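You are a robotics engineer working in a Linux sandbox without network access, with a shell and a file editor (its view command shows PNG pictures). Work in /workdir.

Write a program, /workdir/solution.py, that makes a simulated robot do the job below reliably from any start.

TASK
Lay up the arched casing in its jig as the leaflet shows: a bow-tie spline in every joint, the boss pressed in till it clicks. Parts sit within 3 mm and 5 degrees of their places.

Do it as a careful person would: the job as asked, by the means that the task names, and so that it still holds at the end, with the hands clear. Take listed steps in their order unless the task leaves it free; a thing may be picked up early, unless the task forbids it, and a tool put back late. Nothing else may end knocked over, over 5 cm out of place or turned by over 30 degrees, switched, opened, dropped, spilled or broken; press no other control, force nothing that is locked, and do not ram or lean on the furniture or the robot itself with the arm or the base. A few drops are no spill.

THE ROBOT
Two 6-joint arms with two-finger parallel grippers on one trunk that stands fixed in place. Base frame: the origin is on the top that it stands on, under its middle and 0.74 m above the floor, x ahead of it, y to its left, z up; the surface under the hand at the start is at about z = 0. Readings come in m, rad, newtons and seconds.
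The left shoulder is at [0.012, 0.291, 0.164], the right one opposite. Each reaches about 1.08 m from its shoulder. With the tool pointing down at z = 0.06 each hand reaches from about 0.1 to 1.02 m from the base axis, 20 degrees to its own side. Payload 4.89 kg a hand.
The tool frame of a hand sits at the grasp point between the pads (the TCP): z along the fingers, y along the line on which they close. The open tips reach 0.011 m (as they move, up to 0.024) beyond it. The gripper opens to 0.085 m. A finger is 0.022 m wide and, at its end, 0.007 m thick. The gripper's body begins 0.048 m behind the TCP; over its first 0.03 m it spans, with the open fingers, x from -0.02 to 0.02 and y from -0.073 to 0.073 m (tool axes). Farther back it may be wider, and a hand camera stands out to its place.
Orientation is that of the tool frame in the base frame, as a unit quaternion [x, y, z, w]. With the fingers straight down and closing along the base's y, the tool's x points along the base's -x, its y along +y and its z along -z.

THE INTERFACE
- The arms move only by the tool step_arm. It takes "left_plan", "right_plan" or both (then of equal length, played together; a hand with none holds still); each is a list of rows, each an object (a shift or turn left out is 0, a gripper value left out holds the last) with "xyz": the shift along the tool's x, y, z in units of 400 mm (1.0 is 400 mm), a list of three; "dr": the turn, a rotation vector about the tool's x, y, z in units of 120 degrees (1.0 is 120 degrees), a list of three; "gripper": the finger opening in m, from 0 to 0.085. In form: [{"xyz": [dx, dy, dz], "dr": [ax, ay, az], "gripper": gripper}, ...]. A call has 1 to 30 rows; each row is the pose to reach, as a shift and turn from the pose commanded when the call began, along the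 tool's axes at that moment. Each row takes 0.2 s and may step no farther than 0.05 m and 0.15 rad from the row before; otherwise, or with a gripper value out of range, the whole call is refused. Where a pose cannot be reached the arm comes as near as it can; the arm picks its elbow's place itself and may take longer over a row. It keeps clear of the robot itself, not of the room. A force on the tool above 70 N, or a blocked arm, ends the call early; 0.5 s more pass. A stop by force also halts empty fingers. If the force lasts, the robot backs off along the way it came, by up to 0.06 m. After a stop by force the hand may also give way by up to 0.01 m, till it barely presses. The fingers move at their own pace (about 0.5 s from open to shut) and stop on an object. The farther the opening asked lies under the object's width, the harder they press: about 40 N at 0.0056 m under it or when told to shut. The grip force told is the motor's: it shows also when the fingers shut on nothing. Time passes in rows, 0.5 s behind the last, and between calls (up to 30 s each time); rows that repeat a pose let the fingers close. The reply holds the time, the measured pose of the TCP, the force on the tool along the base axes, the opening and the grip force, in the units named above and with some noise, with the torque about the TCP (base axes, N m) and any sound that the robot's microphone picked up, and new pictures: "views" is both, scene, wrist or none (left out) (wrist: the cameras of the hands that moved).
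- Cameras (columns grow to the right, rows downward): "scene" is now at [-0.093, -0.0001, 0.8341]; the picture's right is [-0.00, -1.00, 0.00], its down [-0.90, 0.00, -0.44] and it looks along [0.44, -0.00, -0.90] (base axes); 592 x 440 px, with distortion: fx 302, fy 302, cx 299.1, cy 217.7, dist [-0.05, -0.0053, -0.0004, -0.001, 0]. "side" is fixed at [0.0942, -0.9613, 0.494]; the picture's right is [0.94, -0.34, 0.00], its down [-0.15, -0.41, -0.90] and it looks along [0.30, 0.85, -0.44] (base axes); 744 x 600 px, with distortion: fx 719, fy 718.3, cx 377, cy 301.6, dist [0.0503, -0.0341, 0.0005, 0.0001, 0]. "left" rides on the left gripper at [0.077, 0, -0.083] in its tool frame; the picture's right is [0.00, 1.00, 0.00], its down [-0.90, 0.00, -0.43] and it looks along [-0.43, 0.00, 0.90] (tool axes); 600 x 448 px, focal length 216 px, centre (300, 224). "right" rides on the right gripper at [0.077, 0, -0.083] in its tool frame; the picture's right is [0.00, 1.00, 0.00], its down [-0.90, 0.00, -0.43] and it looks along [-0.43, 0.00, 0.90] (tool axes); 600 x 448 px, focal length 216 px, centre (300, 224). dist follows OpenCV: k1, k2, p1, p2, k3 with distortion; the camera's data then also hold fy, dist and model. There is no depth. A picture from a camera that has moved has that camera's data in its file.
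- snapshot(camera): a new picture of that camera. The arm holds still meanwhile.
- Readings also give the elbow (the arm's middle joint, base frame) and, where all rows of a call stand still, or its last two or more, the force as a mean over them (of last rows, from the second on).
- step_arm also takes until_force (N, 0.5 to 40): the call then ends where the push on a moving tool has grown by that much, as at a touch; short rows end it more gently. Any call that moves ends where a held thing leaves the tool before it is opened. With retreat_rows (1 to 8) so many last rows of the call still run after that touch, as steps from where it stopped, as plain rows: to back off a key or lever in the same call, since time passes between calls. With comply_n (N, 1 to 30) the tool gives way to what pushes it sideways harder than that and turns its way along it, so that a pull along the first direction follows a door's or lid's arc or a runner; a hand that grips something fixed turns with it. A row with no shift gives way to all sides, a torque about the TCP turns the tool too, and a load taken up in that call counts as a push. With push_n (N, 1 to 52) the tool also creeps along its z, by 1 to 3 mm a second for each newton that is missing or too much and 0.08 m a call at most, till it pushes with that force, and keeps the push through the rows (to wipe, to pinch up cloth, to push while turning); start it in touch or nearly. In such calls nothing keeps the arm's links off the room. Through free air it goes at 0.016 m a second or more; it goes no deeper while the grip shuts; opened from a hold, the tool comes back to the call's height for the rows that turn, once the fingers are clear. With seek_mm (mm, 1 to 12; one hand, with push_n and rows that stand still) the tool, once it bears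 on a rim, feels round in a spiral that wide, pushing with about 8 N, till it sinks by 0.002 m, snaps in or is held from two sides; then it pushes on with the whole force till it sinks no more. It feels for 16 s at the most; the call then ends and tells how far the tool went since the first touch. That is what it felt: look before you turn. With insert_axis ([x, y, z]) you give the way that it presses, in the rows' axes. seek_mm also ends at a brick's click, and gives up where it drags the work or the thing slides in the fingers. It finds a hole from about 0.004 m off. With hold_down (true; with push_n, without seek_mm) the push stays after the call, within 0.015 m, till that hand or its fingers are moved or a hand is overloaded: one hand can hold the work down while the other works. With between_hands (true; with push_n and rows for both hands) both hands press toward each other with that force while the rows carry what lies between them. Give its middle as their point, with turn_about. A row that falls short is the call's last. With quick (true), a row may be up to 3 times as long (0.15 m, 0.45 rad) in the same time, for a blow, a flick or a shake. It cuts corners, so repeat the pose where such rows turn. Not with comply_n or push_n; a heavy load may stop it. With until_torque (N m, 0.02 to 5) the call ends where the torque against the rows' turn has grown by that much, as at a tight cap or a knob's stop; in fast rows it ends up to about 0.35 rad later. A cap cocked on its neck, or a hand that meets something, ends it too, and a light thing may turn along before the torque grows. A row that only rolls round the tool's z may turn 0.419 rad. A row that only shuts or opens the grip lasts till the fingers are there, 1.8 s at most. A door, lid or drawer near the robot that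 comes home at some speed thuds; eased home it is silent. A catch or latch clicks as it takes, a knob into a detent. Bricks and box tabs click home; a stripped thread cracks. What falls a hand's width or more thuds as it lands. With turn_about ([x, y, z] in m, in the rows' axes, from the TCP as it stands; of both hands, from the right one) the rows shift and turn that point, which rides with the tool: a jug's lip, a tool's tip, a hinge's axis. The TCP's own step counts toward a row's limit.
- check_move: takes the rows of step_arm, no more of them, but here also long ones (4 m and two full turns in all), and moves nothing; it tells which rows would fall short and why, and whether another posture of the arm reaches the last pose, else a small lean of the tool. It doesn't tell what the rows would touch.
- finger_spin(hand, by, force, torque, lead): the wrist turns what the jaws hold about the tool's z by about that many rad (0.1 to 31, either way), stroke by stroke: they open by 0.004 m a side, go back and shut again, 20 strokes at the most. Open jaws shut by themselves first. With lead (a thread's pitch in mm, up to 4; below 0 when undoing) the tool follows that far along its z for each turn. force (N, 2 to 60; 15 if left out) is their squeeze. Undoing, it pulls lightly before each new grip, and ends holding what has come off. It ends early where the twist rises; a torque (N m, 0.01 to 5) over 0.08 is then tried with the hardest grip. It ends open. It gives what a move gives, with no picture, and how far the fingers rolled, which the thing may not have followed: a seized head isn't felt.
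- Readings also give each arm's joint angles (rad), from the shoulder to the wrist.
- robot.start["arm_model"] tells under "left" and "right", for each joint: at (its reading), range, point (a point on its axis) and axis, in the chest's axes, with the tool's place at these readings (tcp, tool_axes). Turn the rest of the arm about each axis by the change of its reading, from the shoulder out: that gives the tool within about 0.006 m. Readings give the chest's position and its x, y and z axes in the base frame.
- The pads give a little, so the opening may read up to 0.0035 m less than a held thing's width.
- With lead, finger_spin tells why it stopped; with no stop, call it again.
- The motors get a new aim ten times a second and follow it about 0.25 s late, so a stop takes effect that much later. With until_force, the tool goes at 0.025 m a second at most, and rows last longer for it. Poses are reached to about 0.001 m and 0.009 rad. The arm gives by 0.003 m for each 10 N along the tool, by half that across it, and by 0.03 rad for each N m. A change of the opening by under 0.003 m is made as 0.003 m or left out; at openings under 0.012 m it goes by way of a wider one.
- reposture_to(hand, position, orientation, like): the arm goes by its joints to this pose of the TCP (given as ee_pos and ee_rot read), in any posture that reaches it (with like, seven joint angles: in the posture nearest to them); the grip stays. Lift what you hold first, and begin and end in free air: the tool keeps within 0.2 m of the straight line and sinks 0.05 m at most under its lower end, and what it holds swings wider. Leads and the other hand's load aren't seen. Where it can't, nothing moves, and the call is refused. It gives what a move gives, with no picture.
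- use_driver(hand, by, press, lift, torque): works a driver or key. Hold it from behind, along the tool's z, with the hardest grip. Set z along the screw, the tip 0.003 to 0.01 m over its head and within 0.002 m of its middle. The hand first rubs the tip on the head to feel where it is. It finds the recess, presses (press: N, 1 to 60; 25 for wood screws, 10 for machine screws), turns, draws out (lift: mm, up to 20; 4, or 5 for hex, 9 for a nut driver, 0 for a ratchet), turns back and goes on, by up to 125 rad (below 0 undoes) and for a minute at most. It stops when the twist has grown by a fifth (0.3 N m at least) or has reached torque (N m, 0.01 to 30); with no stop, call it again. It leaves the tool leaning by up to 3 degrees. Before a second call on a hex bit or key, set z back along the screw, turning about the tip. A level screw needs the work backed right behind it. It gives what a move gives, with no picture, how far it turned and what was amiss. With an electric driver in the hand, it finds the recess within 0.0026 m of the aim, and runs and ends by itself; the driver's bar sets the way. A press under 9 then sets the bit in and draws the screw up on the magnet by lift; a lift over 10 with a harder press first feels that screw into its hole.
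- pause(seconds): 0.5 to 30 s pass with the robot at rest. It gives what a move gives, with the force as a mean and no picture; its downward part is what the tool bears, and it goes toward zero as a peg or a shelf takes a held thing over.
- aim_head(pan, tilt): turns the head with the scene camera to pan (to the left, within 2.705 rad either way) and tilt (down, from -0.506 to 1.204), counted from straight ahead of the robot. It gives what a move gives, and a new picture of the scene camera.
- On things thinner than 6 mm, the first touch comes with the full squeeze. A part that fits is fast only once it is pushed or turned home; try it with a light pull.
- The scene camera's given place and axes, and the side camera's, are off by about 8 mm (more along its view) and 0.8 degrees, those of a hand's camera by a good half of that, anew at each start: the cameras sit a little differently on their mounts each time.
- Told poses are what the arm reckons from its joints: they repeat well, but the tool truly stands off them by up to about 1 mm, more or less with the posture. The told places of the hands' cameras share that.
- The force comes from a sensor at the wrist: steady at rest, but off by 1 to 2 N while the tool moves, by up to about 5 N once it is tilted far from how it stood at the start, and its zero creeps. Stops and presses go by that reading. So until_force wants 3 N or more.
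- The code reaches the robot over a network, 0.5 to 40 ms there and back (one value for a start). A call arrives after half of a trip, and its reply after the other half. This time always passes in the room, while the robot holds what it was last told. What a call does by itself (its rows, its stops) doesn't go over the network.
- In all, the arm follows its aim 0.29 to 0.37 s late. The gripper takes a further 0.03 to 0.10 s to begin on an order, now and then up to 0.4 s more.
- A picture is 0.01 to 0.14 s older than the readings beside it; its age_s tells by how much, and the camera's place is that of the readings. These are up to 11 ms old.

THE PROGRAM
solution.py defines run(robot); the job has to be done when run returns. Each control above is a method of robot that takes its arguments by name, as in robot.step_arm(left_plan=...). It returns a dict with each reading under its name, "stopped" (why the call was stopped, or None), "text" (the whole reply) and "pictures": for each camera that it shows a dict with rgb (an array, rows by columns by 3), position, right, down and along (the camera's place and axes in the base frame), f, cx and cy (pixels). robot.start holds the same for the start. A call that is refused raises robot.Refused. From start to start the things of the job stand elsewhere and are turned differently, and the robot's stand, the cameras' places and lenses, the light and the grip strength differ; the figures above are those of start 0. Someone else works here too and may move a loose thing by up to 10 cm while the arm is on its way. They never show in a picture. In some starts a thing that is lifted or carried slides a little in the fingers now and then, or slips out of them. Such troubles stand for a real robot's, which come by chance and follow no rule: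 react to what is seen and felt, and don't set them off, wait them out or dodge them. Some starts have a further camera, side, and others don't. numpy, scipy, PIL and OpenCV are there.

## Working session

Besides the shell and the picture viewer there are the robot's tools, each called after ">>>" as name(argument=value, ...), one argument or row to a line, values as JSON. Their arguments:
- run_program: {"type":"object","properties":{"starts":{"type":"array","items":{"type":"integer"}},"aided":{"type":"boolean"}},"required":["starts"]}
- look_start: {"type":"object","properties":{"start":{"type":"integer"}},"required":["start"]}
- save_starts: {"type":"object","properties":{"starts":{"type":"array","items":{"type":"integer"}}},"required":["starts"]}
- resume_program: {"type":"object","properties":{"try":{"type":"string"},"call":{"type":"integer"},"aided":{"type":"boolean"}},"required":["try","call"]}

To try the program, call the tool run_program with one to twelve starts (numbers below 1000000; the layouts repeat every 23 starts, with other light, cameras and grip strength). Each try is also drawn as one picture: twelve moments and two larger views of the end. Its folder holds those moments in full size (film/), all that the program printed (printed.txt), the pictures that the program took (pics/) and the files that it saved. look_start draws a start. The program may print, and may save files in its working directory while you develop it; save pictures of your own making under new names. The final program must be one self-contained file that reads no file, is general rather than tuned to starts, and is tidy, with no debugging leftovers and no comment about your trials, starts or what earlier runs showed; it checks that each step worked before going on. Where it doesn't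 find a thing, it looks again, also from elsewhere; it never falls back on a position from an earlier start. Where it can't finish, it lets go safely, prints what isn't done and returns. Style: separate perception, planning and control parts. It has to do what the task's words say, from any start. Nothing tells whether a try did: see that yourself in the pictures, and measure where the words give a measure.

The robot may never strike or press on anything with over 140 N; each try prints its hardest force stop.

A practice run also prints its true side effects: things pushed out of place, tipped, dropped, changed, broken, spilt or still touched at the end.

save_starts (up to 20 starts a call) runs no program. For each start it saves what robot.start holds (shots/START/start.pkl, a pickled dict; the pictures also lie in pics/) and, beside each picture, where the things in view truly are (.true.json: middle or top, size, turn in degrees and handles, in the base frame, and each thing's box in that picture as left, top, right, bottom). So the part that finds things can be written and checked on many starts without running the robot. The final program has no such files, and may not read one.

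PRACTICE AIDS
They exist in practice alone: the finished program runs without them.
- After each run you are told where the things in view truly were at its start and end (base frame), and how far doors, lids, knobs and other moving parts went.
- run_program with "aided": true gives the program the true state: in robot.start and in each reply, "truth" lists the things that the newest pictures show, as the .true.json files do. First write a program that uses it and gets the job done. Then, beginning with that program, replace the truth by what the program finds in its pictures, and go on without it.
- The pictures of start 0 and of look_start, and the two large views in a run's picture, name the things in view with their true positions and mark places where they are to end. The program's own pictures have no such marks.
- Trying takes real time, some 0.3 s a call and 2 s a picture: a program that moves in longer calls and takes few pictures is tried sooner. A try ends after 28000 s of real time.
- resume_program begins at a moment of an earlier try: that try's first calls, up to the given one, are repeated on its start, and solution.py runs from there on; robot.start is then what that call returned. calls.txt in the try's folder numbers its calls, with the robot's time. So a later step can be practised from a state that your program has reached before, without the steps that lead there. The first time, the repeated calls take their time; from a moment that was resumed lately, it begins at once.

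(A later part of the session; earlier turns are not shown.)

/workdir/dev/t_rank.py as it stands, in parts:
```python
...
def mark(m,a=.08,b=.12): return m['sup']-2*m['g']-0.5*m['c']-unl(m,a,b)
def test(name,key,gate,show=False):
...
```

```bash
cd /workdir && cat src/70_job.py
```

```text
# ======================================================================================================
# The job
# ======================================================================================================

class Setback(Exception):
    """A step did not work, and may be tried again in another way."""


class Stuck(Exception):
    """The job cannot go on."""


class Scout:
    """Takes one hand at a time about the table, with the other parked, and keeps the map up to date."""
    HEAD_AIMS = ((0.0, 1.11), (0.3, 1.0), (-0.3, 1.0), (0.0, 0.85))
    JIG_VIEWS = np.array([[x, y, JIG_TOP] for x, y in ((0.12, 0), (0.12, 0.15), (-0.12, 0.15), (-0.12, 0))])

    def __init__(self, driver):
        self.driver, self.world, self.hand = driver, None, None
        self.mounts = {camera: np.eye(4) for camera in HANDS + ("scene",)}

    # ---- moving about --------------------------------------------------------------------------------

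    def withdraw_from_start(self):
        """Raise both hands above everything, and fold the arms away."""
        for hand in HANDS:
            start = self.driver.posture(hand)
            raised = np.r_[start[:2], max(start[2], 0.33), start[3:]]
            folded = np.r_[start[0], PARKED[1], 0.38, PARKED[3:5], start[5]]
            postures = sampled(hand, [start, raised, folded, PARKED])
            if postures is None or not self.driver.move(hand, Arm(hand, postures).tools[2::2], FASTEST, WIDEST):
                raise Stuck(f"the {hand} arm cannot be folded away")

    def use(self, hand):
        """Make a hand the working one, or none, parking the other."""
        if self.hand not in (None, hand) and not self.travel(PARKED):
            raise Setback(f"the {self.hand} arm cannot get out of the way")
        self.hand = hand

    def travel(self, posture, gap=WIDEST, load=None):
        """Bring the working hand to a posture through free space; load: the points of a part that it carries."""
        driver, hand = self.driver, self.hand
        for _ in range(3):
            path = Space(self.world, hand).path(driver.posture(hand), posture, gap, load)
            if path and driver.move(hand, path + path[-1:], FASTEST, gap if load is None else None):
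                return True
            if load is not None and not driver.holding(hand):
                break
            self.back_off(0.03, until_force=15)
        return False

    def back_off(self, distance=STANDOFF, **options):
        """Leave a part or a place: first straight up, then along the tool's way out."""
        tool = self.driver.told[self.hand]
        self.driver.move(self.hand, [moved(tool, 0.006 * UP), moved(tool, distance * way_out(tool))], 0.015, **options)

    # ---- looking -------------------------------------------------------------------------------------

    def arms(self):
        return [Arm(hand, self.driver.posture(hand), self.driver.gap(hand)) for hand in HANDS]

    def view(self, camera, picture=None, arms=None):
        """A new picture of a camera, or an earlier one with the arms as they stood then."""
        blocks = [corners for arm in arms or self.arms() for corners in robot_blocks(arm, camera)]
        return View(picture or self.driver.picture(camera), self.mounts[camera], blocks + MAST_FOOT + [MAST])

    def look(self):
        """Take a picture with the working hand and bring the map up to date."""
        view = self.view(self.hand)
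        self.world.read_close_view(view, self.hand)
        return view

    def look_at(self, point):
        """Look down on a point, from another side than the hand faces now."""
        for hand in sorted(HANDS, key=lambda hand: hand != self.hand):
            postures, tools = viewpoints(Space(self.world, hand), [point], [0.2], [0, -0.3, 0.3])
            turns = np.array([norm(turn_between(self.driver.tool(hand), tool)) for tool in tools])
            for posture in postures[np.argsort(np.abs(turns - 1))[:2]]:
                self.use(hand)
                if self.travel(posture):
                    return self.look()
        raise Setback("a place cannot be looked at")

    def survey(self):
        """Find the table, the jig and the leaflet from the head, then measure the jig with both hands."""
        for pan, tilt in self.HEAD_AIMS:
            picture = self.driver.aim_head(pan, tilt)
            view = self.view("scene", picture)
            blue = view.table_warmth()
            table = None if blue is None else find_table(view, blue)
            jig, leaflet = (None if table is None else find(view, blue, table) for find in (find_jig, find_leaflet))
            if jig and leaflet:
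                break
        else:
            raise Stuck("the jig or the leaflet was not found")
        self.world = World(table, jig, leaflet)
        arms = self.arms()
        shots = [(hand, shot) for hand in HANDS[::-1] for shot in self._calibrate_hand(hand)]
        for reaches in ((12, 8, 5, 3), (3, 2, 2)):
            self.mounts["scene"] = calibrate([view], self.mounts["scene"], self.world.jig, 1e-5, reaches)[0]
            view = self.view("scene", picture, arms)
        self.world = World(find_table(view, blue), self.world.jig, find_leaflet(view, blue, table) or leaflet)
        self.world.read_overview(view)
        for hand, shot in shots:
            self.world.read_close_view(self.view(hand, *shot), hand)
        self._search_table(14)

    def _calibrate_hand(self, hand):
        """Learn how a hand's camera sits on its mount; returns the pictures taken for it."""
        self.use(hand)
        jig, shots = self.world.jig, []
        for posture in calibration_postures(Space(self.world, hand), jig):
            if self.travel(posture):
                shots.append((self.driver.picture(hand), self.arms()))
        if len(shots) < 3:
            raise Stuck(f"the {hand} hand cannot get a look at the jig")
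        for reaches in ((20, 14, 10, 6, 4), (4, 3, 2, 2)):
            views = [self.view(hand, *shot) for shot in shots]
            self.mounts[hand], jig.pose, support = calibrate(views, self.mounts[hand], jig, 0.02, reaches)
        if support < 0.45:
            raise Stuck(f"the {hand} hand's camera does not make out the jig")
        return shots

    def find_missing(self, last_seen):
        """Look for the parts that are not on the map: where one was last seen, all over the table, and on the jig."""
        world = self.world
        if last_seen is not None:
            self._search_about(last_seen * [1, 1, 0] + JIG_TOP * UP)
        if world.lacking():
            self.use(None)
            world.read_overview(self.view("scene"))
            self._search_table(5)
        for point in apply(world.jig.pose, self.JIG_VIEWS):
            self._search_about(point)
        self._search_table(8)

    def _search_about(self, point):
        """Look at a point from two sides, for missing parts on the table and on the jig."""
        views = [self.look_at(point) for _ in range(2) if self.world.lacking()]
        for shape in self.world.lacking():
            self.world.find_on_jig(views, shape, point)

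    def _search_table(self, looks):
        """Look with the hands wherever a part is most likely to lie, till all are known."""
        for _ in range(looks):
            if not self.world.lacking():
                return
            options = [(worth * (1 if hand == self.hand else 0.5), hand, posture, shown) for hand in HANDS
                       for worth, posture, shown in search_views(Space(self.world, hand), self.world)]
            for _, hand, posture, shown in sorted(options, key=lambda option: -option[0]):
                self.use(hand)
                if self.travel(posture):
                    self.look()
                    self.world.doubt[shown] *= 0.4
                    break


class Joiner(Scout):
    """Fills the slots one by one.

    load: the part in the fingers, as it lay before, and its carry; tried: the tool poses used for the present slot.
    """
    TRIES_PER_SLOT = 20

    def __init__(self, driver):
        super().__init__(driver)
        self.load, self.tried, self.last_seen = None, [], None

    def assemble(self):
        self.withdraw_from_start()
        self.survey()
        for slot in self.world.slots:
            self.fill(slot)
        self.review()

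    def fill(self, slot):
        """Bring a part into a slot, by way of a free spot on the table if it cannot be taken there directly."""
        self.tried, trouble = [], "no way to it was found"
        for _ in range(self.TRIES_PER_SLOT):
            try:
                if self.load:
                    self.put_aside()
                if self.last_seen is not None or not any(part.shape is slot.shape for part in self.world.loose):
                    last_seen, self.last_seen = self.last_seen, None
                    self.find_missing(last_seen)
                part, carry = self.choose(slot)
                if carry.kind == "drag":
                    self.drag(part, carry)
                elif carry.kind == "shift":
                    self.take(part, carry)
                    self.set_down(carry.goal)
                else:
                    self.take(part, carry)
                    self.seat(slot)
            except Setback as setback:
                trouble = setback
            if slot.part:
                return
        raise Stuck(f"at the {slot.name}, {trouble}")

    def choose(self, slot):
        """The cheapest untried carry that brings a part into a slot, or else to a better place; with its part."""
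        parts = [part for part in self.world.loose if part.shape is slot.shape]
        if not parts:
            raise Setback(f"no {slot.shape.name} was found")
        all_moves = [Moves(self.world, hand, part) for part in parts for hand in HANDS]
        for direct in (True, False):
            options = []
            for moves in all_moves:
                way = norm(moves.part.middle - self.driver.tool(moves.hand)[:3, 3])
                extra = 0.9 * (moves.hand != self.hand) + 0.5 * way - 20 * moves.part.propped
                for carries in [moves.to_slot(slot)] if direct else [moves.to_table(), moves.by_dragging()]:
                    carry = self._first_untried(carries, moves.part.pose)
                    options += [(carry.cost + extra, moves.part, carry)] if carry else []
            if options:
                return min(options, key=lambda option: option[0])[1:]
        self.tried = []
        for part in parts:
            self.look_at(part.middle)
        raise Setback(f"no {slot.shape.name} can be reached")

    def _first_untried(self, carries, *poses):
        """The first carry whose tool pose, at its goal and at these poses of the part, was not used before."""
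        for carry in carries:
            tools = [pose @ carry.hold for pose in (carry.goal, *poses)]
            if not any(hand == carry.hand and alike(tool, other) for hand, other in self.tried for tool in tools):
                return carry
        return None

    # ---- picking up and putting down -----------------------------------------------------------------

    def hover(self, tool, gap):
        """Bring the hand to where it can go straight in to a tool pose."""
        load = self.load and apply(inv(self.load[1].hold), self.load[0].shape.corners)
        arrived = self.travel(posture_for(self.hand, moved(tool, STANDOFF * way_out(tool))), gap, load)
        self.check_load()
        if not arrived or not self.driver.can_reach(self.hand, [moved(tool, 0.03 * way_out(tool)), tool]):
            self.tried.append((self.hand, tool))
            raise Setback("the hand cannot get there")

    def check_load(self):
        """Notice if the carried part has left the fingers."""
        if self.load and not self.driver.holding(self.hand):
            self.lose(self.load[0].shape, self.driver.tool(self.hand)[:3, 3])
            self.back_off(0.04)
            raise Setback("a part slipped out of the fingers")

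    def lose(self, shape, last_seen):
        """Note that a part has to be looked for, and may have fallen over."""
        self.load, self.last_seen = None, last_seen
        self.world.upset.add(shape)

    def approach(self, part, carry):
        """Look at a part from close by, then bring the fingers to it; returns the part as it is known now."""
        driver, hand = self.driver, carry.hand
        self.use(hand)
        self.hover(part.pose @ carry.hold, carry.opening)
        self.tried.append((hand, part.pose @ carry.hold))
        self.look()
        seen = self.world.same_part(part)
        if seen is None:
            self.last_seen = part.middle
            raise Setback("a part is not where it was")
        if not Moves(self.world, hand, seen).has_room(carry):
            raise Setback("there is no room for the fingers")
        tool = seen.pose @ carry.hold
        driver.move(hand, [moved(tool, 0.035 * way_out(tool))])
        if not driver.move(hand, [tool], until_force=8):
            self.give_up_on(seen, "the fingers met something")
        return seen

    def give_up_on(self, part, reason):
        """Leave a part that did not feel as expected, and see how it lies."""
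        self.back_off()
        self.world.upset.add(part.shape)
        self.last_seen = part.middle
        self.look()
        raise Setback(reason)

    def take(self, part, carry):
        """Grip a part and lift it."""
        part = self.approach(part, carry)
        hold = settled_hold(inv(part.pose) @ self.driver.tool(self.hand), carry.hold)
        if abs(self.driver.fingers(self.hand, 0) - carry.width) > (0.004 if part.upright else 0.008):
            self.driver.fingers(self.hand, carry.opening)
            self.give_up_on(part, "the fingers did not shut on the part")
        self.world.loose.remove(part)
        self.load = part, carry._replace(hold=hold)
        self.back_off()
        self.check_load()

    def let_go(self):
        """Open the fingers as far as there is room, and leave the carried part; returns its pose as felt."""
        self.check_load()
        (_, carry), self.load = self.load, None
        tool = self.driver.tool(self.hand)
        roomy = Space(self.world, self.hand).room_along(moved(tool, 0.002 * UP)[None], carry.opening)[0] > 0
        self.driver.fingers(self.hand, carry.opening if roomy else carry.width + RELEASE)
        self.back_off()
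        return tool @ inv(carry.hold)

    def set_down(self, goal):
        """Stand the carried part on the table, and see how it stands."""
        part, carry = self.load
        tool = goal @ carry.hold
        self.hover(tool, carry.width)
        self.driver.move(self.hand, [moved(tool, 0.03 * way_out(tool))])
        self.driver.move(self.hand, [moved(tool, 0.003 * UP), moved(tool, -0.005 * UP)], until_force=5)
        self.let_go()
        self.expect(Thing(part.shape, goal))

    def put_aside(self):
        """Be rid of a part that could not be seated as it is held."""
        part, carry = self.load
        carry = self._first_untried(Moves(self.world, self.hand, part).to_table(carry))
        self.set_down(carry.goal if carry else part.pose)

    def expect(self, part):
        """Put a part on the map where the hand has left it, unless it may have moved on, and check it."""
        if not part.propped:
            self.world.loose.append(part)
        self.world.upset.add(part.shape)
        self.last_seen = part.middle
        self.look()

    def drag(self, part, carry):
        """Slide a part over the table, with the shut fingertips pressing on its top."""
        part = self.approach(part, carry)
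        start = self.driver.tool(self.hand)[:3, 3]
        self.driver.press(self.hand, 5, 6, slide=(carry.goal - part.pose)[:3, 3] * [1, 1, 0])
        shift = (self.driver.tool(self.hand)[:3, 3] - start) * [1, 1, 0]
        self.back_off()
        self.world.loose.remove(part)
        self.expect(Thing(part.shape, moved(part.pose, shift)))

    # ---- seating -------------------------------------------------------------------------------------

    def seat(self, slot):
        """Put the carried part into its slot, and check that it sits there."""
        driver, hand, shape = self.driver, self.hand, slot.shape
        part, carry = self.load
        lift = flat(z=shape.proud)
        hold = inv(self.world.place_of(slot) @ lift) @ carry.goal @ carry.hold
        driver.sounds.clear()
        for _ in range(3):
            self.hover(self.world.place_of(slot) @ lift @ hold, carry.width)
            view = self.view(hand)
            hold = measure_hold(view, driver.tool(hand), shape, hold, carry.width)
            if hold is None:
                raise Setback("the part cannot be made out in the fingers")
            self.load = part, carry._replace(hold=hold)
            goal = self.world.goal_for(view, slot, Thing(shape, driver.tool(hand) @ inv(hold)))
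            if goal is None:
                raise Setback("the slot cannot be made out")
            tool = goal @ lift @ hold
            if Space(self.world, hand).room_along(moved(tool, 0.002 * UP)[None], carry.width)[0] < -0.002:
                raise Setback("the part has shifted too far in the fingers")
            if self.insert(shape, goal @ lift, hold):
                break
            self.back_off()
        else:
            raise Setback("the part does not go in")
        felt = self.let_go()
        if shape is BOSS and self.click_in(Thing(shape, felt)):
            slot.part = Thing(shape, self.world.place_of(slot))
        else:
            self.confirm(slot, felt)

    def insert(self, shape, goal, hold):
        """Lower a part into its place by feel; True if it went all the way."""
        driver, hand = self.driver, self.hand

        def at(outward, above):
            return goal @ flat(0, outward, above) @ hold

        def offset():
            return (inv(goal) @ driver.tool(hand) @ inv(hold))[:3, 3]

        entry = shape.sunk - shape.proud + 0.0025
        if shape is SEGMENT:
            # A segment is a wedge: brought in from outside the arch, it clears its neighbours and lines them up.
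            driver.move(hand, [at(0.01, THICK + 0.008)])
            if not driver.move(hand, [at(0.01, entry), at(0, entry)], until_force=8) and offset()[1] > 0.002:
                return False
        else:
            driver.move(hand, [at(0, entry + 0.012)])
        driver.align(hand, at(0, entry))
        driver.move(hand, [at(0, -0.001)], 0.003, until_force=10)
        self.check_load()
        if offset()[2] > 0.0015:
            driver.press(hand, 10)
        if offset()[2] > 0.0015:
            driver.press(hand, 12, seek_mm=3)
            if shape is SEGMENT:
                driver.move(hand, [moved(driver.told[hand], -offset()[0] * goal[:3, 0])], until_force=5)
        return offset()[2] < 0.0025

    def click_in(self, boss):
        """Press the boss home with the shut fingertips; True if it clicked."""
        driver, hand = self.driver, self.hand
        options = presses(Space(self.world, hand), boss.crown, [0, 0.15, -0.15])
        if options and not self._clicked():
            present = driver.told[hand]
            _, tool = min(options, key=lambda option: option[0] + 0.3 * norm(turn_between(option[1], present)))
            driver.fingers(hand, 0)
            self.hover(tool, 0)
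            driver.move(hand, [moved(tool, 0.012 * UP)])
            driver.align(hand, moved(tool, 0.004 * UP))
            for force in (35, 50):
                if not self._clicked():
                    driver.press(hand, force, 12)
            self.back_off()
        return self._clicked()

    def _clicked(self):
        return bool(self.driver.sounds) and self.driver.sounds[-1] != "pop"

    def confirm(self, slot, felt):
        """See whether a part sits in its slot, from a second side if the first picture leaves doubt."""
        part, seated = self.world.inspect(self.view(self.hand), slot, felt)
        if not seated:
            part, seated = self.world.inspect(self.look_at(felt[:3, 3]), slot, felt)
        if seated:
            slot.part = part
        elif part:
            self.world.loose.append(part)
            raise Setback("the part does not sit in its slot")
        else:
            self.lose(slot.shape, felt[:3, 3])
            raise Setback("the part is not seen in its slot")

    # ---- ending --------------------------------------------------------------------------------------

    def review(self):
        """Look the finished arch over, and strike out any part that is not seen to sit in its slot."""
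        unseen = list(self.world.slots)
        for slot in 2 * self.world.slots:
            if slot in unseen:
                view = self.look_at(slot.part.middle)
                unseen = [other for other in unseen if not self.world.shows_seated(view, other)]
        for slot in unseen:
            slot.part = None

    def wind_up(self):
        """Put down whatever is still held, and fold the arms away."""
        for _ in range(3):
            try:
                if self.load:
                    self.put_aside()
                return self.use(None)
            except Setback:
                continue
        if self.load:
            self.driver.move(self.hand, [moved(self.driver.told[self.hand], -0.3 * UP)], until_force=5)
            self.driver.fingers(self.hand, self.load[1].opening)
            self.back_off()


def run(robot):
    joiner = Joiner(Driver(robot))
    for step in (joiner.assemble, joiner.wind_up):
        try:
            step()
        except (Setback, Stuck, robot.Refused) as reason:
            print(f"Stopped: {reason}.")
    slots = joiner.world.slots if joiner.world else make_slots()
    missing = [slot.name for slot in slots if not slot.part]
    print("Not done: " + ", ".join(missing) + "." if missing else "The casing is laid up, and the boss is home.")
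```

```bash
cd /workdir/dev && cat t_recall.py t_cands.py t_rank.py t_rank2.py t_rank3.py
```

```text
from lk import *
import glob
def recall(view,thing,others):
    m=match_edges(view,thing.shape,inv(view.pose)@thing.pose,others,2)
    region=grown(view.outline(thing.blocks),2)&~view.covered
    drawn=np.ones(region.shape,np.uint8)
    px=np.round(view.project(apply(thing.pose,m.points))).astype(int); drawn[px[:,1],px[:,0]]=0
    dist=cv2.distanceTransform(drawn,cv2.DIST_L2,3)[region]
    g=norm(np.stack(np.gradient(view.colour,axis=(0,1))),axis=(0,3))[region]
    out=[]
    for lo,hi in ((0.04,0.12),(0.08,0.2),(0.03,0.3)):
        wgt=np.clip((g-lo)/(hi-lo),0,1)
        out+=[(wgt*(dist<r)).sum()/max(wgt.sum(),1e-6) for r in (2.5,3.5)]
    return np.array(out)
for run in sys.argv[1:]:
    fn=f'data/cands_{run}.pkl'; D=pickle.load(open(fn,'rb')); ks=list(looks(run))
    for d in D:
        w,v,h,t=get(run,d['k']); i=ks.index(d['k']); earlier=[get(run,j)[1] for j in ks[max(0,i-3):i]]
        for m in d['cs']:
            p=Thing(SH[m['shape']],m['pose']); others=[o for o in w.things() if norm((o.middle-p.middle)[:2])>0.025 or o is w.jig]
            m['r']=recall(v,p,others); m['er']=[]
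            for e in earlier:
                if in_good_sight(e.eye,p.middle):
                    q,_=fit_thing([e],p,others,level_spread(0.001,0.05),0.003); m['er'].append(recall(e,Thing(p.shape,q),others))
    pickle.dump(D,open(fn,'wb'))
"""Store, for each recognised blob, all candidate poses with their measures and whether they are right."""
from t_odd import *
import sol
def measures(w,view,signed,blob,shapes):
    signed=w.unexplained(view,signed,1)
    guesses=[(score,shape,pose) for shape in shapes for rest in w.rests_of(shape) for score,pose in silhouette_guesses(view,signed,blob,shape,rest,shape.radius/25)[:4]]
    least=max([0.5]+[s-0.15 for s,_,_ in guesses]); out=[]
    def count(v,p,pose): return len(match_edges(v,p.shape,inv(v.pose)@pose,w.things(),2).points)
    for s,shape,pose in guesses:
        if s<=least: continue
        p=Thing(shape,pose); p.pose,sup=fit_thing([view],p,w.things(),level_spread(0.004,0.12),0.005)
        j,g,c=silhouette_check(view,signed,p)
        if not (j>0.65 and c<0.15+3*shape.radius and sup-2*g-0.5*c>0.4 and blob[view.outline(p.blocks)>0].any()): continue
        e=[]
        for v in w.earlier:
            if in_good_sight(v.eye,p.middle):
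                q,sv=fit_thing([v],p,w.things(),level_spread(0.001,0.05),0.003); e.append((sv,count(v,p,q)))
        out.append(dict(shape=shape.name,pose=p.pose,tilt=np.degrees(tilt_of(p.pose)),sup=sup,n=count(view,p,p.pose),g=g,c=c,e=e,sil=s))
    return out
for run in sys.argv[1:]:
    earlier=[]; L=looks(run); data=[]; seen=collections.Counter()
    for k in L:
        w,v,h,t=get(run,k); w.earlier=list(earlier); earlier=earlier[-2:]+[v]
        ts=[x for x in t if x['name'] in NAME and x['centre'][2]<0.06 and footprint_distance(w.jig,np.array([x['centre']]))[0]>0.015 and in_good_sight(v.eye,np.array(x['centre']))]
        w.upset=set(PART_SHAPES); signed=w.signed_map(v,h); loose=w.loose
        for x in ts:
            S=NAME[x['name']]; c=np.array(x['centre']); key=(x['name'],tuple(c.round(2)),x['tilt'])
            odd=20<x['tilt'] and not (S is SPLINE and x['tilt']>160)
            if seen[key]>=(10 if odd else 2) or norm(v.eye-c)>(0.5 if odd else 0.3): continue
            w.loose=[p for p in loose if norm((p.middle-c)[:2])>0.025]
            px=v.project(c[None]); blobs=[b for b in blobs_of(w.unexplained(v,signed,3)>0.3,40) if v.sample(b,px,False)[0]]
            if not blobs: continue
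            ext=np.ptp(v.on_plane(np.argwhere(blobs[0])[:,::-1],0.012),axis=0).max()
            if not 0.012<ext<0.3: continue
            cs=[m for m in measures(w,v,signed,blobs[0],[s for s in PART_SHAPES if s.radius<ext]) if norm((Thing(SH[m['shape']],m['pose']).middle-c)[:2])<0.05]
            up=true_up(x,L[k].get('goals',[])); f=(lambda a:min(a,180-a)) if S is SPLINE else (lambda a:a)
            for m in cs:
                p=Thing(SH[m['shape']],m['pose'])
                m['ok']=p.shape is S and abs(f(m['tilt'])-f(x['tilt']))<20 and norm(p.middle-c)<0.006 and (up is None or S is SPLINE or p.pose[:3,2]@up>0.8)
                if m['ok'] and S in (IMPOST,KEYSTONE,SEGMENT): m['ok']=bool(np.cos(np.radians(x['yaw'])-np.arctan2(p.pose[1,0],p.pose[0,0]))>0.9) or 60<x['tilt']<120 and S is not SEGMENT
            near=[g for n,g in L[k].get('goals',[]) if n==S.name and norm(Thing(S,g).middle-c)<0.008 and abs(np.degrees(tilt_of(g))-90)<5]
            if near and S in (IMPOST,KEYSTONE):
                for m in cs: m['ok']=m['ok'] and norm(turn_between(m['pose'],near[-1]))<0.4
            if cs: seen[key]+=1; data.append(dict(run=run,k=k,kind=f"{S.name} {'flat' if not odd else 'down' if x['tilt']>160 else 'side%d'%round(c[2]*100)}",cs=cs))
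    pickle.dump(data,open(f'data/cands_{run}.pkl','wb')); print(run,len(data),flush=True)
import pickle,glob,collections,numpy as np
D=[d for f in sorted(glob.glob('data/cands_*.pkl')) for d in pickle.load(open(f,'rb'))]
def unl(m,a=0.08,b=0.12): return a*(m['tilt']>20)+b*(m['tilt']>135 and m['shape']!='boss')
def mark(m,a=.08,b=.12): return m['sup']-2*m['g']-0.5*m['c']-unl(m,a,b)
def test(name,key,gate,show=False):
    T=collections.defaultdict(collections.Counter)
    for d in D:
        cs=[m for m in d['cs'] if gate(m)]
        r='none' if not cs else 'ok' if max(cs,key=key)['ok'] else 'bad' if any(m['ok'] for m in cs) else 'nocand'
        T[d['kind']][r]+=1
        if show and r in('bad','nocand'): print('   ',d['run'],d['k'],d['kind'],r,[(m['shape'][:3],round(m['tilt']),int(m['ok']),round(key(m),1)) for m in sorted(cs,key=key)[::-1][:4]])
    tot=sum(T.values(),collections.Counter())
    print(name,dict(tot),'|',' '.join(f"{k}:{v['bad']}+{v['nocand']}/{sum(v.values())}" for k,v in sorted(T.items()) if v['bad']+v['nocand']))
if __name__=='__main__':
  print(collections.Counter(d['kind'] for d in D))
  test('old',lambda m:mark(m)+sum(s for s,_ in m['e']),lambda m:mark(m)>0.45)
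  for c in (0.3,0.4,0.5,0.6):
    for a,b in ((0,0),(0.04,0),(0.08,0),(0.04,0.06)):
        test(f'c{c} a{a} b{b}',lambda m:m['n']*(mark(m,a,b)-c)+sum(n*(s-c) for s,n in m['e']),lambda m:mark(m,a,b)>0.45)
from t_rank import *
test('old',lambda m:mark(m)+sum(s for s,_ in m['e']),lambda m:mark(m)>0.45)
for j in (2,):
  for lam in (0.5,1,1.5):
    for a,b in ((0.08,0),(0.08,0.06)):
        test(f'j{j} l{lam} a{a}',lambda m:mark(m,a,b)+lam*m['r'][j]+sum(s for s,_ in m['e'])+lam*sum(r[j] for r in m['er']),lambda m:mark(m,.08,0)>0.45)
from t_rank import *
np.set_printoptions(precision=2,suppress=True,linewidth=200)
for S in ('segment','impost','keystone'):
 for kind in (S+' flat',S+' down'):
  rows=[]
  for d in D:
    if d['kind']!=kind: continue
    u=[m for m in d['cs'] if m['shape']==S and m['tilt']<20]; dn=[m for m in d['cs'] if m['shape']==S and m['tilt']>150]
    if u and dn:
        u=max(u,key=lambda m:m['sup']); dn=max(dn,key=lambda m:m['sup'])
        rows.append([dn['sup']-u['sup'],dn['r'][2]-u['r'][2],dn['r'][2],u['r'][2],dn['sup'],u['sup'],u['n']/dn['n']])
  if rows: print(kind,len(rows),'dsup drec rec_dn rec_up sup_dn sup_up nratio'); print(np.percentile(rows,[0,10,50,90,100],axis=0))
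```

```bash
cd /workdir && cat src/10_shapes.py
```

```text
"""Lay up the arched casing in its jig: keystone, imposts, segments, splines and boss, in the leaflet's order.

The file has five parts: models of the things and of the robot, perception, planning, control, and the job.
Lengths are in metres, angles in radians, and poses are 4x4 matrices in the base frame.
"""
import functools
import itertools
import re
from collections import namedtuple

import cv2
import numpy as np
from numpy.linalg import inv, norm
from scipy.spatial.transform import Rotation

HANDS = ("right", "left")
ALONG_X, ALONG_Y, UP = np.eye(3)
DEG = np.pi / 180


# ======================================================================================================
# Models: geometry, the things of the job, the robot
# ======================================================================================================

def rigid(shift=(0, 0, 0), turn=(0, 0, 0)):
    """The pose with this translation and rotation vector."""
    pose = np.eye(4)
    pose[:3, :3] = cv2.Rodrigues(np.array(turn, float))[0]
    pose[:3, 3] = shift
    return pose


def about(point, turn):
    """A turn about a point."""
    return rigid(point, turn) @ rigid(-point)


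def flat(x=0.0, y=0.0, z=0.0, yaw=0.0):
    """A pose that is turned about the vertical alone."""
    return rigid((x, y, z), (0, 0, yaw))


def moved(pose, shift):
    pose = pose.copy()
    pose[..., :3, 3] += shift
    return pose


def apply(pose, points):
    """Points taken from a pose's frame into the outer one; both may be batches."""
    return points @ pose[..., :3, :3].swapaxes(-1, -2) + pose[..., None, :3, 3]


def unit(vectors):
    return vectors / np.maximum(norm(vectors, axis=-1, keepdims=True), 1e-12)


def turn_between(a, b):
    """The rotation vector from pose a to pose b, in a's axes."""
    return Rotation.from_matrix(a[:3, :3].T @ b[:3, :3]).as_rotvec()


def tilt_of(pose):
    return np.arccos(np.clip(pose[2, 2], -1, 1))


def blend(a, b, share):
    """The pose that lies a share of the way from a to b."""
    return moved(a, share * (b[:3, 3] - a[:3, 3])) @ rigid(turn=share * turn_between(a, b))


def arc(radius, start, end, pieces):
    angles = np.linspace(start, end, pieces + 1)
    return radius * np.c_[np.cos(angles), np.sin(angles)]


def mirrored(outline):
    return (np.asarray(outline) * [-1, 1])[::-1]


def both_sides(half):
    return np.vstack([half, mirrored(half)])


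def widened(outline, by):
    """A counter-clockwise outline with its sides moved outward."""
    sides = unit(np.roll(outline, -1, 0) - outline)
    after = np.c_[sides[:, 1], -sides[:, 0]]
    before = np.roll(after, 1, 0)
    return outline + by * (after + before) / (1 + (after * before).sum(1))[:, None]


def at_height(outline, z):
    return np.c_[outline, np.full(len(outline), z)]


def rim(outline, z, closed=True):
    """The level edges along an outline."""
    corners = at_height(outline, z)
    edges = np.stack([corners, np.roll(corners, -1, 0)], 1)
    return edges if closed else edges[:-1]


def posts(corners, low, high):
    """The upright edges at some corners."""
    return np.stack([at_height(corners, low), at_height(corners, high)], 1)


def block(outline, low, high):
    """The corners of an upright prism."""
    return np.vstack([at_height(outline, low), at_height(outline, high)])


def box(low, high):
    return np.array(list(itertools.product(*zip(low, high))), float)


def fill(image, points, value):
    """Paint the convex hull of some pixel coordinates."""
    hull = cv2.convexHull(np.clip(points, -5000, 5000).astype(np.float32))
    cv2.fillConvexPoly(image, np.round(hull * 16).astype(np.int32), value, shift=4)


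def level(angle):
    """The level direction at an angle from x."""
    return np.array([np.cos(angle), np.sin(angle), 0])


# A way to hold a part: the point between the pads, the direction in which they close, the width, how awkward it is.
Grip = namedtuple("Grip", "centre closing width cost")


def with_offsets(grip, *offsets, width=None):
    """A grip, and the more awkward ones with the pads slid sideways along their faces."""
    across = np.cross(UP, grip.closing)
    return [grip] + [Grip(grip.centre + side * by * across, grip.closing, width or grip.width, grip.cost + 4 + 2 * k)
                     for k, by in enumerate(offsets) for side in (1, -1)]


class Shape:
    """A rigid thing in its own frame, standing on z = 0.

    edges: its visible edges; layers: (outline, bottom, top), later ones replacing earlier ones;
    blocks: convex pieces that cover it; turns: the yaws that leave it alike; twins: other turns about its
    centre that do; tips: the turns by which it can fall over; topples: turns from which it falls back flat;
    sunk: how much of it ends up hidden in its place; proud: how far above that it is let go, to be pressed home.
    Its rests are its poses on a flat ground, its leans those against a step.
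    """
    CELL = 0.00025

    def __init__(self, name, edges, layers, blocks, grips=(), turns=(0,), twins=(), tips=(), topples=(),
                 sunk=0.0, proud=0.0):
        self.name, self.edges, self.blocks = name, np.vstack(edges), blocks
        self.grips, self.turns, self.sunk, self.proud = grips, turns, sunk, proud
        self.corners = np.vstack(blocks)
        self.low, self.high = self.corners.min(0), self.corners.max(0)
        self.centre = (self.low + self.high) / 2
        self.radius = norm(self.corners - self.centre, axis=1).max()
        self.twins = [about(self.centre, turn) for turn in [*np.outer(turns, UP), *twins]]
        self.rests = [np.eye(4)] + [self._resting(turn) for turn in tips]
        self.leans = [self._resting(share * np.array(turn)) for turn in tips for share in (1 / 3, 2 / 3)]
        self.topples = [self._resting(turn) for turn in topples]
        columns, rows = ((self.high - self.low)[:2] / self.CELL).astype(int) + 5
        self.bottom, self.top = np.full((2, rows, columns), -1, np.float32)
        for outline, bottom, top in layers:
            cells = np.round(self._cells(outline) * 16).astype(np.int32)
            cv2.fillPoly(self.bottom, [cells], float(max(bottom, self.edges[..., 2].min())), shift=4)
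            cv2.fillPoly(self.top, [cells], float(top), shift=4)
        self.top = cv2.erode(self.top, np.ones((3, 3), np.uint8))
        highest = np.argwhere(self.top == self.top.max()).mean(0)[::-1]
        self.crown = np.r_[self.low[:2] + (highest - 2) * self.CELL, self.top.max()]

    def _cells(self, points):
        return (points[..., :2] - self.low[:2]) / self.CELL + 2

    def _resting(self, turn):
        pose = rigid(turn=turn)
        corners = apply(pose, self.corners)
        return moved(pose, -np.r_[apply(pose, self.centre[None])[0, :2], corners[:, 2].min()])

    def contains(self, points):
        """Which points, given in this shape's frame, lie within it."""
        cells = np.clip(np.round(self._cells(points)).astype(int), 0, np.array(self.top.shape[::-1]) - 1)
        cell, z = (cells[..., 1], cells[..., 0]), points[..., 2]
        return (z < self.top[cell] - 0.0002) & (z > self.bottom[cell] + 0.0002)

    def hides(self, points, eye):
        """Which points this shape hides from the eye, all given in its frame."""
        rays = unit(eye - points) + 1e-9
        ends = (np.stack([self.low, self.high])[:, None] - points) / rays
        enter, leave = np.maximum(ends.min(0).max(1), 0.0008), ends.max(0).min(1)
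        near = np.flatnonzero(enter < leave)
        steps = enter[near, None] + (leave - enter)[near, None] * np.linspace(0, 1, 30) ** 1.5
        hidden = np.zeros(len(points), bool)
        hidden[near] = self.contains(points[near, None] + rays[near, None] * steps[..., None]).any(1)
        return hidden


# Sizes of the jig and the parts. The jig's origin is the centre of the arch, and its y points to the keystone.
JIG_TOP, JIG_FLOOR = 0.024, 0.018
INNER, MIDDLE, OUTER = 0.128, 0.154, 0.180
THICK, POCKET_FLOOR, HEAD_TOP = 0.022, 0.012, 0.030
KEY_ANGLE, SEGMENT_ANGLE = 9 * DEG, 40.5 * DEG
KEY_MIDDLE, HOLE_MIDDLE = 0.1656, 0.1885
BOSS_STEM, BOSS_TOP = 0.009, 0.0197


def pocket(mouth, inward):
    """The outline of a half bow-tie that starts at mouth and runs at the angle inward."""
    along = np.array([np.cos(inward), np.sin(inward)])
    across = np.array([along[1], -along[0]])
    return mouth + np.array([[0.006, 0], [0.0105, 0.0184], [-0.0105, 0.0184], [-0.006, 0]]) @ [across, along]


def make_jig():
    plate = both_sides([[0.2095, -0.066], [0.2095, 0.2216]])
    inner, outer = INNER - 0.0005, OUTER + 0.0005
    recess = both_sides(np.vstack([
        arc(inner, np.arcsin(0.126 / inner), 0.004, 16),
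        [[0.1235, 0.0005], [0.1235, -0.0485], [0.1845, -0.0485], [0.1845, 0.0005]],
        arc(outer, 0.004, np.arccos(0.029 / outer), 16), [[0.033, 0.2055]]]))
    mouth = widened(recess, 0.0006)
    edges = [rim(plate, JIG_TOP), rim(plate, 0), rim(mouth, JIG_TOP - 0.0003), rim(recess, JIG_FLOOR + 0.0004)]
    return Shape("jig", edges, [(plate, 0, JIG_TOP), (mouth, 0, JIG_FLOOR)], [block(plate, 0, JIG_TOP)])


def make_keystone():
    def side(distance):
        return np.array([distance * np.tan(KEY_ANGLE) + 0.0001, distance - KEY_MIDDLE])

    foot, neck, crown = side(0.1262), side(0.1724), side(0.2053)
    notch = pocket(side(MIDDLE * np.cos(KEY_ANGLE)), np.pi - KEY_ANGLE)
    body, head = both_sides([foot, crown]), both_sides([neck, crown])
    flank = np.vstack([foot, notch[::-1], neck])
    hole = arc(0.0077, np.pi / 8, 2 * np.pi + np.pi / 8, 8)[:-1] + [0, HOLE_MIDDLE - KEY_MIDDLE]
    edges = [rim(np.vstack([mirrored(flank), flank]), THICK, False), rim(widened(head, -0.0003), HEAD_TOP - 0.0016),
             rim(widened(head, -0.0015), HEAD_TOP), rim(hole, HEAD_TOP), rim(body, 0.0007),
             rim(notch, POCKET_FLOOR), rim(mirrored(notch), POCKET_FLOOR),
             posts(body[[0, 3]], 0.001, THICK - 0.001), posts(body[1:3], 0.001, HEAD_TOP - 0.001)]
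    layers = [(body, 0, THICK), (head, 0, HEAD_TOP - 0.0016), (widened(head, -0.0015), 0, HEAD_TOP),
              (hole, 0, 0.02), (notch, 0, POCKET_FLOOR), (mirrored(notch), 0, POCKET_FLOOR)]
    grips = with_offsets(Grip((0, 0, 0.012), ALONG_Y, 0.079, 0), 0.008) + [Grip((0, 0.006, 0.012), ALONG_X, 0.058, 2)]
    tips = [np.pi / 2 * level(angle * DEG) for angle in (0, 81, 180, -81)] + [170.5 * DEG * ALONG_X]
    return Shape("keystone", edges, layers, [block(body, 0, THICK), block(head, 0, HEAD_TOP)], grips,
                 tips=tips, sunk=JIG_TOP - JIG_FLOOR)


def make_impost():
    body = both_sides([[0.03, -0.024], [0.03, 0.024]])
    notch = pocket(np.array([0, 0.024]), -np.pi / 2)
    edges = [rim(np.vstack([body[:2], notch[::-1], body[2:]]), THICK), rim(widened(body, -0.0005), 0.0005),
             rim(notch, POCKET_FLOOR), posts(body, 0.001, THICK - 0.001), posts(notch, POCKET_FLOOR, THICK - 0.001)]
    grips = (with_offsets(Grip((0, 0, 0.011), ALONG_X, 0.060, 0), 0.012)
             + with_offsets(Grip((0, 0, 0.011), ALONG_Y, 0.048, 0.2), 0.016))
    tips = [np.pi / 2 * level(angle * DEG) for angle in (0, 90, 180, -90)] + [np.pi * ALONG_X]
    return Shape("impost", edges, [(body, 0, THICK), (notch, 0, POCKET_FLOOR)], [block(body, 0, THICK)], grips,
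                 tips=tips, sunk=JIG_TOP - JIG_FLOOR)


def make_segment():
    end = (np.pi - SEGMENT_ANGLE) / 2
    outer, inner = (arc(radius, end, np.pi - end, 6) - [0, MIDDLE] for radius in (OUTER + 0.0002, INNER))
    notch = pocket((outer[0] + inner[0]) / 2, end + np.pi / 2)
    body, face = np.vstack([outer, inner[::-1]]), np.vstack([inner[0], notch[::-1], outer[0]])
    edges = [rim(np.vstack([face, outer[1:-1], mirrored(face), inner[-2:0:-1]]), THICK), rim(body, 0.001),
             rim(notch, POCKET_FLOOR), rim(mirrored(notch), POCKET_FLOOR),
             posts(both_sides(notch[[0, 3]]), POCKET_FLOOR, THICK - 0.001),
             posts(body[[0, 6, 7, 13]], 0.001, THICK - 0.001)]
    layers = [(body, 0, THICK), (notch, 0, POCKET_FLOOR), (mirrored(notch), 0, POCKET_FLOOR)]
    blocks = [block(np.vstack([outer[k:k + 2], inner[k:k + 2]]), 0, THICK) for k in range(6)]
    grips = [Grip(MIDDLE * (radial - ALONG_Y) + 0.011 * UP, radial, 0.0525, k ** 2)
             for k in range(-2, 3) for radial in [level((90 - 5 * k) * DEG)]]
    grips += [grip._replace(closing=UP, width=THICK) for grip in grips[::2]]
    sides = np.array([level(angle) for angle in (0, end, -end, np.pi - SEGMENT_ANGLE / 12, np.pi + SEGMENT_ANGLE / 12)])
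    return Shape("segment", edges, layers, blocks, grips, tips=[*(np.pi / 2 * sides), np.pi * ALONG_X],
                 topples=50 * DEG * sides, sunk=JIG_TOP - JIG_FLOOR)


def make_spline():
    body = both_sides([[0.01, -0.018], [0.00555, 0], [0.01, 0.018]])
    edges = [rim(body, 0.0233), rim(body, 0.002), posts(body[[0, 2, 3, 5]], 0.002, 0.023)]
    blocks = [block(body[[0, 1, 4, 5]], 0, 0.024), block(body[1:5], 0, 0.024)]
    grips = (with_offsets(Grip((0, 0, 0.012), ALONG_Y, 0.036, 0), 0.006, 0.01)
             + with_offsets(Grip((0, 0, 0.012), ALONG_X, 0.0166, 1), 0.011, width=0.02)
             + [Grip((0, 0, 0.012), UP, 0.024, 0)])
    return Shape("spline", edges, [(body, 0.002, 0.0233)], blocks, grips, turns=(0, np.pi),
                 twins=np.pi * np.eye(3)[:2], tips=np.pi / 2 * np.eye(3)[:2], sunk=THICK - POCKET_FLOOR)


def make_boss():
    cap, stem, dome = (arc(radius, 0, 2 * np.pi, sides)[:-1]
                       for radius, sides in ((0.0139, 16), (0.0065, 8), (0.0051, 8)))
    grips = [Grip((0, 0, 0.014), level(angle), 0.027, 0) for angle in np.arange(6) * np.pi / 6]
    return Shape("boss", [rim(cap, BOSS_TOP), rim(dome, BOSS_TOP), rim(cap, BOSS_STEM), rim(stem, 0.0005)],
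                 [(cap, BOSS_STEM, BOSS_TOP), (stem, 0, BOSS_TOP)],
                 [block(cap, BOSS_STEM, BOSS_TOP), block(stem, 0, BOSS_STEM)], grips,
                 turns=np.arange(12) * np.pi / 6, twins=np.outer(np.arange(0, 360, 2) * DEG, UP),
                 tips=np.outer([46, 90, 180], DEG * ALONG_X), sunk=BOSS_STEM, proud=0.004)


def make_leaflet():
    corners = np.array([[x, y, z] for x in (-0.21, 0.21) for y, z in ((0, 0), (0.177, 0.265), (0.193, 0))])
    return Shape("leaflet", [corners[[[0, 1], [1, 4], [4, 3], [3, 0]]]], [], [corners])


JIG, LEAFLET = make_jig(), make_leaflet()
KEYSTONE, IMPOST, SEGMENT, SPLINE, BOSS = make_keystone(), make_impost(), make_segment(), make_spline(), make_boss()
PART_SHAPES = (SEGMENT, KEYSTONE, IMPOST, SPLINE, BOSS)


class Thing:
    """A shape at a pose, and from how far it was last measured."""

    def __init__(self, shape, pose, seen_from=np.inf):
        self.shape, self.pose, self.seen_from = shape, pose, seen_from

    @property
    def middle(self):
        return apply(self.pose, self.shape.centre[None])[0]

    @property
    def blocks(self):
        return [apply(self.pose, corners) for corners in self.shape.blocks]

    @property
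    def corners(self):
        return apply(self.pose, self.shape.corners)

    @property
    def crown(self):
        return apply(self.pose, self.shape.crown[None])[0]

    @property
    def upright(self):
        return tilt_of(self.pose) < 20 * DEG

    @property
    def propped(self):
        """Whether it lies on, or leans against, something else than the table."""
        off_rest = min(abs(tilt_of(self.pose) - tilt_of(rest)) for rest in self.shape.rests)
        return self.corners[:, 2].min() > 0.008 or off_rest > 7 * DEG


class Slot:
    """A place in the jig: its pose in the jig's frame, the slots it joins, and the part in it, if any."""

    def __init__(self, name, shape, pose, mates=()):
        self.name, self.shape, self.pose, self.mates, self.part = name, shape, pose, mates, None


def along_arch(by):
    """A segment's pose, in its own frame, after it has slid a short way along its recess."""
    return flat(by, 0, 0, -by / MIDDLE)


def make_slots():
    """The places in the leaflet's order."""
    def on_arch(angle, z):
        return flat(MIDDLE * np.cos(angle), MIDDLE * np.sin(angle), z, angle - np.pi / 2)

    keystone = Slot("keystone", KEYSTONE, flat(0, KEY_MIDDLE, JIG_FLOOR))
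    imposts, segments, splines = [], [], []
    for side, sign, foot in (("right", 1, 0), ("left", -1, np.pi)):
        impost = Slot(f"{side} impost", IMPOST, flat(sign * MIDDLE, -0.024, JIG_FLOOR))
        lower = Slot(f"lower {side} segment", SEGMENT, on_arch(foot + sign * 0.5 * SEGMENT_ANGLE, JIG_FLOOR), [impost])
        upper = Slot(f"upper {side} segment", SEGMENT, on_arch(foot + sign * 1.5 * SEGMENT_ANGLE, JIG_FLOOR),
                     [lower, keystone])
        chain = [impost, lower, upper, keystone]
        for k, joint in enumerate(("bottom", "middle", "top")):
            pose = on_arch(foot + sign * k * SEGMENT_ANGLE, JIG_FLOOR + POCKET_FLOOR) @ flat(yaw=np.pi / 2)
            splines.append(Slot(f"{joint} {side} spline", SPLINE, pose, chain[k:k + 2]))
        imposts.append(impost)
        segments += [lower, upper]
    boss = Slot("boss", BOSS, flat(0, HOLE_MIDDLE, JIG_FLOOR + HEAD_TOP - BOSS_STEM), [keystone])
    return [keystone] + imposts + segments + splines + [boss]
```

```bash
cd /workdir/dev && cat > t_rank4.py <<'E'
from t_rank import *
lam=1;j=2
test('x',lambda m:mark(m,.08,0)+lam*m['r'][j]+sum(s for s,_ in m['e'])+lam*sum(r[j] for r in m['er']),lambda m:mark(m,.08,0)>0.45,True)
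E
python t_rank4.py; python t_rank3.py
```

```text
    12:19 90 impost flat bad [('imp', 180, 0, np.float64(1.8)), ('imp', 180, 0, np.float64(1.7)), ('imp', 0, 1, np.float64(1.6)), ('imp', 0, 0, np.float64(1.2))]
    13:0 465 boss down bad [('bos', 0, 0, np.float64(1.9)), ('bos', 0, 0, np.float64(1.9)), ('bos', 180, 1, np.float64(1.9)), ('bos', 180, 1, np.float64(1.9))]
    13:0 482 boss down bad [('bos', 0, 0, np.float64(4.0)), ('bos', 46, 0, np.float64(4.0)), ('bos', 0, 0, np.float64(4.0)), ('bos', 180, 1, np.float64(3.9))]
    13:0 510 boss flat bad [('bos', 46, 0, np.float64(2.5)), ('bos', 46, 0, np.float64(2.5)), ('bos', 46, 0, np.float64(2.3)), ('bos', 46, 0, np.float64(2.2))]
    13:12 124 spline flat nocand [('bos', 90, 0, np.float64(1.1))]
    13:7 151 segment flat bad [('seg', 180, 0, np.float64(2.1)), ('seg', 0, 1, np.float64(2.1))]
    15:31 536 boss side1 nocand [('bos', 0, 0, np.float64(1.4)), ('bos', 46, 0, np.float64(1.4)), ('bos', 46, 0, np.float64(1.4)), ('bos', 90, 0, np.float64(1.3))]
    15:31 538 boss side1 nocand [('bos', 0, 0, np.float64(3.0)), ('bos', 0, 0, np.float64(2.8)), ('bos', 46, 0, np.float64(2.7)), ('bos', 46, 0, np.float64(2.7))]
    15:33 105 impost down bad [('imp', 180, 0, np.float64(3.5)), ('imp', 180, 1, np.float64(3.5)), ('imp', 0, 0, np.float64(3.0)), ('imp', 0, 0, np.float64(2.9))]
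    15:33 511 spline side1 bad [('spl', 0, 0, np.float64(3.0)), ('spl', 90, 1, np.float64(2.8)), ('spl', 90, 1, np.float64(2.8))]
    15:33 514 spline side1 nocand [('spl', 0, 0, np.float64(4.2))]
    17:0 439 segment side5 nocand [('spl', 90, 0, np.float64(3.9))]
    17:3 100 impost flat bad [('imp', 180, 0, np.float64(1.8)), ('imp', 180, 0, np.float64(1.7)), ('imp', 0, 1, np.float64(1.4)), ('imp', 0, 0, np.float64(1.1))]
    17:5 79 segment side5 bad [('seg', 90, 0, np.float64(2.5)), ('seg', 90, 1, np.float64(2.5))]
    17:5 390 segment down bad [('seg', 0, 0, np.float64(2.6)), ('seg', 180, 1, np.float64(2.6))]
    17:8 317 segment flat nocand [('seg', 180, 0, np.float64(3.1))]
    17:8 317 segment side5 nocand [('seg', 90, 0, np.float64(2.5))]
    17:8 602 segment side5 nocand [('seg', 90, 0, np.float64(2.5))]
    18:2 86 impost side3 bad [('imp', 90, 0, np.float64(7.5)), ('imp', 90, 1, np.float64(7.4)), ('imp', 90, 0, np.float64(7.0)), ('imp', 90, 0, np.float64(6.8))]
    18:2 89 impost side3 bad [('imp', 90, 0, np.float64(7.4)), ('imp', 90, 1, np.float64(7.4)), ('imp', 90, 0, np.float64(6.9)), ('imp', 90, 0, np.float64(6.7))]
    18:2 102 impost down bad [('imp', 180, 0, np.float64(4.0)), ('imp', 180, 1, np.float64(4.0)), ('imp', 0, 0, np.float64(3.6)), ('imp', 0, 0, np.float64(3.6))]
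    18:2 104 impost down bad [('imp', 180, 0, np.float64(5.4)), ('imp', 180, 1, np.float64(5.4))]
    18:2 157 segment side3 nocand [('seg', 90, 0, np.float64(1.4))]
    18:2 188 segment flat bad [('seg', 180, 0, np.float64(3.1)), ('seg', 0, 1, np.float64(2.9))]
    18:4 104 impost down bad [('imp', 180, 0, np.float64(5.5)), ('imp', 180, 1, np.float64(5.5)), ('imp', 0, 0, np.float64(4.7)), ('imp', 0, 0, np.float64(4.7))]
    18:4 108 impost down bad [('imp', 180, 0, np.float64(7.0)), ('imp', 180, 1, np.float64(7.0)), ('imp', 0, 0, np.float64(5.9)), ('imp', 0, 0, np.float64(5.9))]
    18:6 57 impost side2 bad [('imp', 90, 0, np.float64(2.8)), ('imp', 90, 1, np.float64(2.7)), ('imp', 90, 0, np.float64(2.6)), ('imp', 90, 0, np.float64(2.5))]
    18:6 83 impost down bad [('imp', 180, 0, np.float64(5.5)), ('imp', 180, 1, np.float64(5.5)), ('imp', 0, 0, np.float64(4.5)), ('imp', 0, 0, np.float64(4.4))]
    18:6 85 impost down bad [('imp', 180, 0, np.float64(7.3)), ('imp', 180, 1, np.float64(7.3)), ('imp', 0, 0, np.float64(5.9)), ('imp', 0, 0, np.float64(5.9))]
    18:6 88 impost down bad [('imp', 180, 0, np.float64(7.1)), ('imp', 180, 1, np.float64(7.1)), ('imp', 0, 0, np.float64(6.0)), ('imp', 0, 0, np.float64(6.0))]
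x {'ok': 837, 'none': 12, 'bad': 21, 'nocand': 9} | boss down:2+0/19 boss flat:1+0/41 boss side1:0+2/21 impost down:8+0/17 impost flat:2+0/79 impost side2:1+0/28 impost side3:2+0/11 segment down:1+0/43 segment flat:2+1/212 segment side3:0+1/24 segment side5:1+3/92 spline flat:0+1/233 spline side1:1+1/4
segment flat 206 dsup drec rec_dn rec_up sup_dn sup_up nratio
[[-0.34 -0.33  0.42  0.51  0.56  0.56  1.25]
 [-0.09 -0.25  0.49  0.7   0.74  0.82  1.32]
 [-0.03 -0.21  0.56  0.77  0.85  0.88  1.47]
 [ 0.03 -0.18  0.71  0.92  0.91  0.92  1.6 ]
 [ 0.17 -0.08  0.78  0.98  0.97  0.95  1.71]]
segment down 35 dsup drec rec_dn rec_up sup_dn sup_up nratio
[[ 0.15 -0.01  0.78  0.76  0.71  0.44  1.16]
 [ 0.2   0.01  0.89  0.86  0.78  0.48  1.25]
 [ 0.26  0.02  0.95  0.93  0.89  0.65  1.35]
 [ 0.33  0.03  0.97  0.96  0.95  0.72  1.52]
 [ 0.4   0.06  0.99  0.99  0.96  0.76  1.68]]
impost flat 78 dsup drec rec_dn rec_up sup_dn sup_up nratio
[[-0.31 -0.2   0.35  0.41  0.61  0.74  0.92]
 [-0.18 -0.16  0.4   0.47  0.72  0.84  0.96]
 [-0.09 -0.09  0.49  0.59  0.82  0.91  1.16]
 [-0.01 -0.02  0.67  0.76  0.89  0.94  1.28]
 [ 0.08  0.02  0.77  0.88  0.92  0.96  1.54]]
impost down 17 dsup drec rec_dn rec_up sup_dn sup_up nratio
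[[ 0.09 -0.05  0.82  0.77  0.7   0.42  0.92]
 [ 0.12 -0.03  0.9   0.84  0.72  0.48  1.13]
 [ 0.3   0.03  0.96  0.94  0.83  0.55  1.18]
 [ 0.39  0.1   0.98  0.97  0.92  0.66  1.4 ]
 [ 0.4   0.16  0.99  0.98  0.93  0.68  1.49]]
keystone flat 29 dsup drec rec_dn rec_up sup_dn sup_up nratio
[[-0.32 -0.6   0.26  0.76  0.46  0.63  1.91]
 [-0.28 -0.52  0.36  0.86  0.51  0.7   2.16]
 [-0.2  -0.47  0.45  0.92  0.55  0.75  2.25]
 [-0.15 -0.43  0.53  0.98  0.62  0.81  2.53]
 [-0.   -0.39  0.56  0.98  0.68  0.86  2.91]]
```

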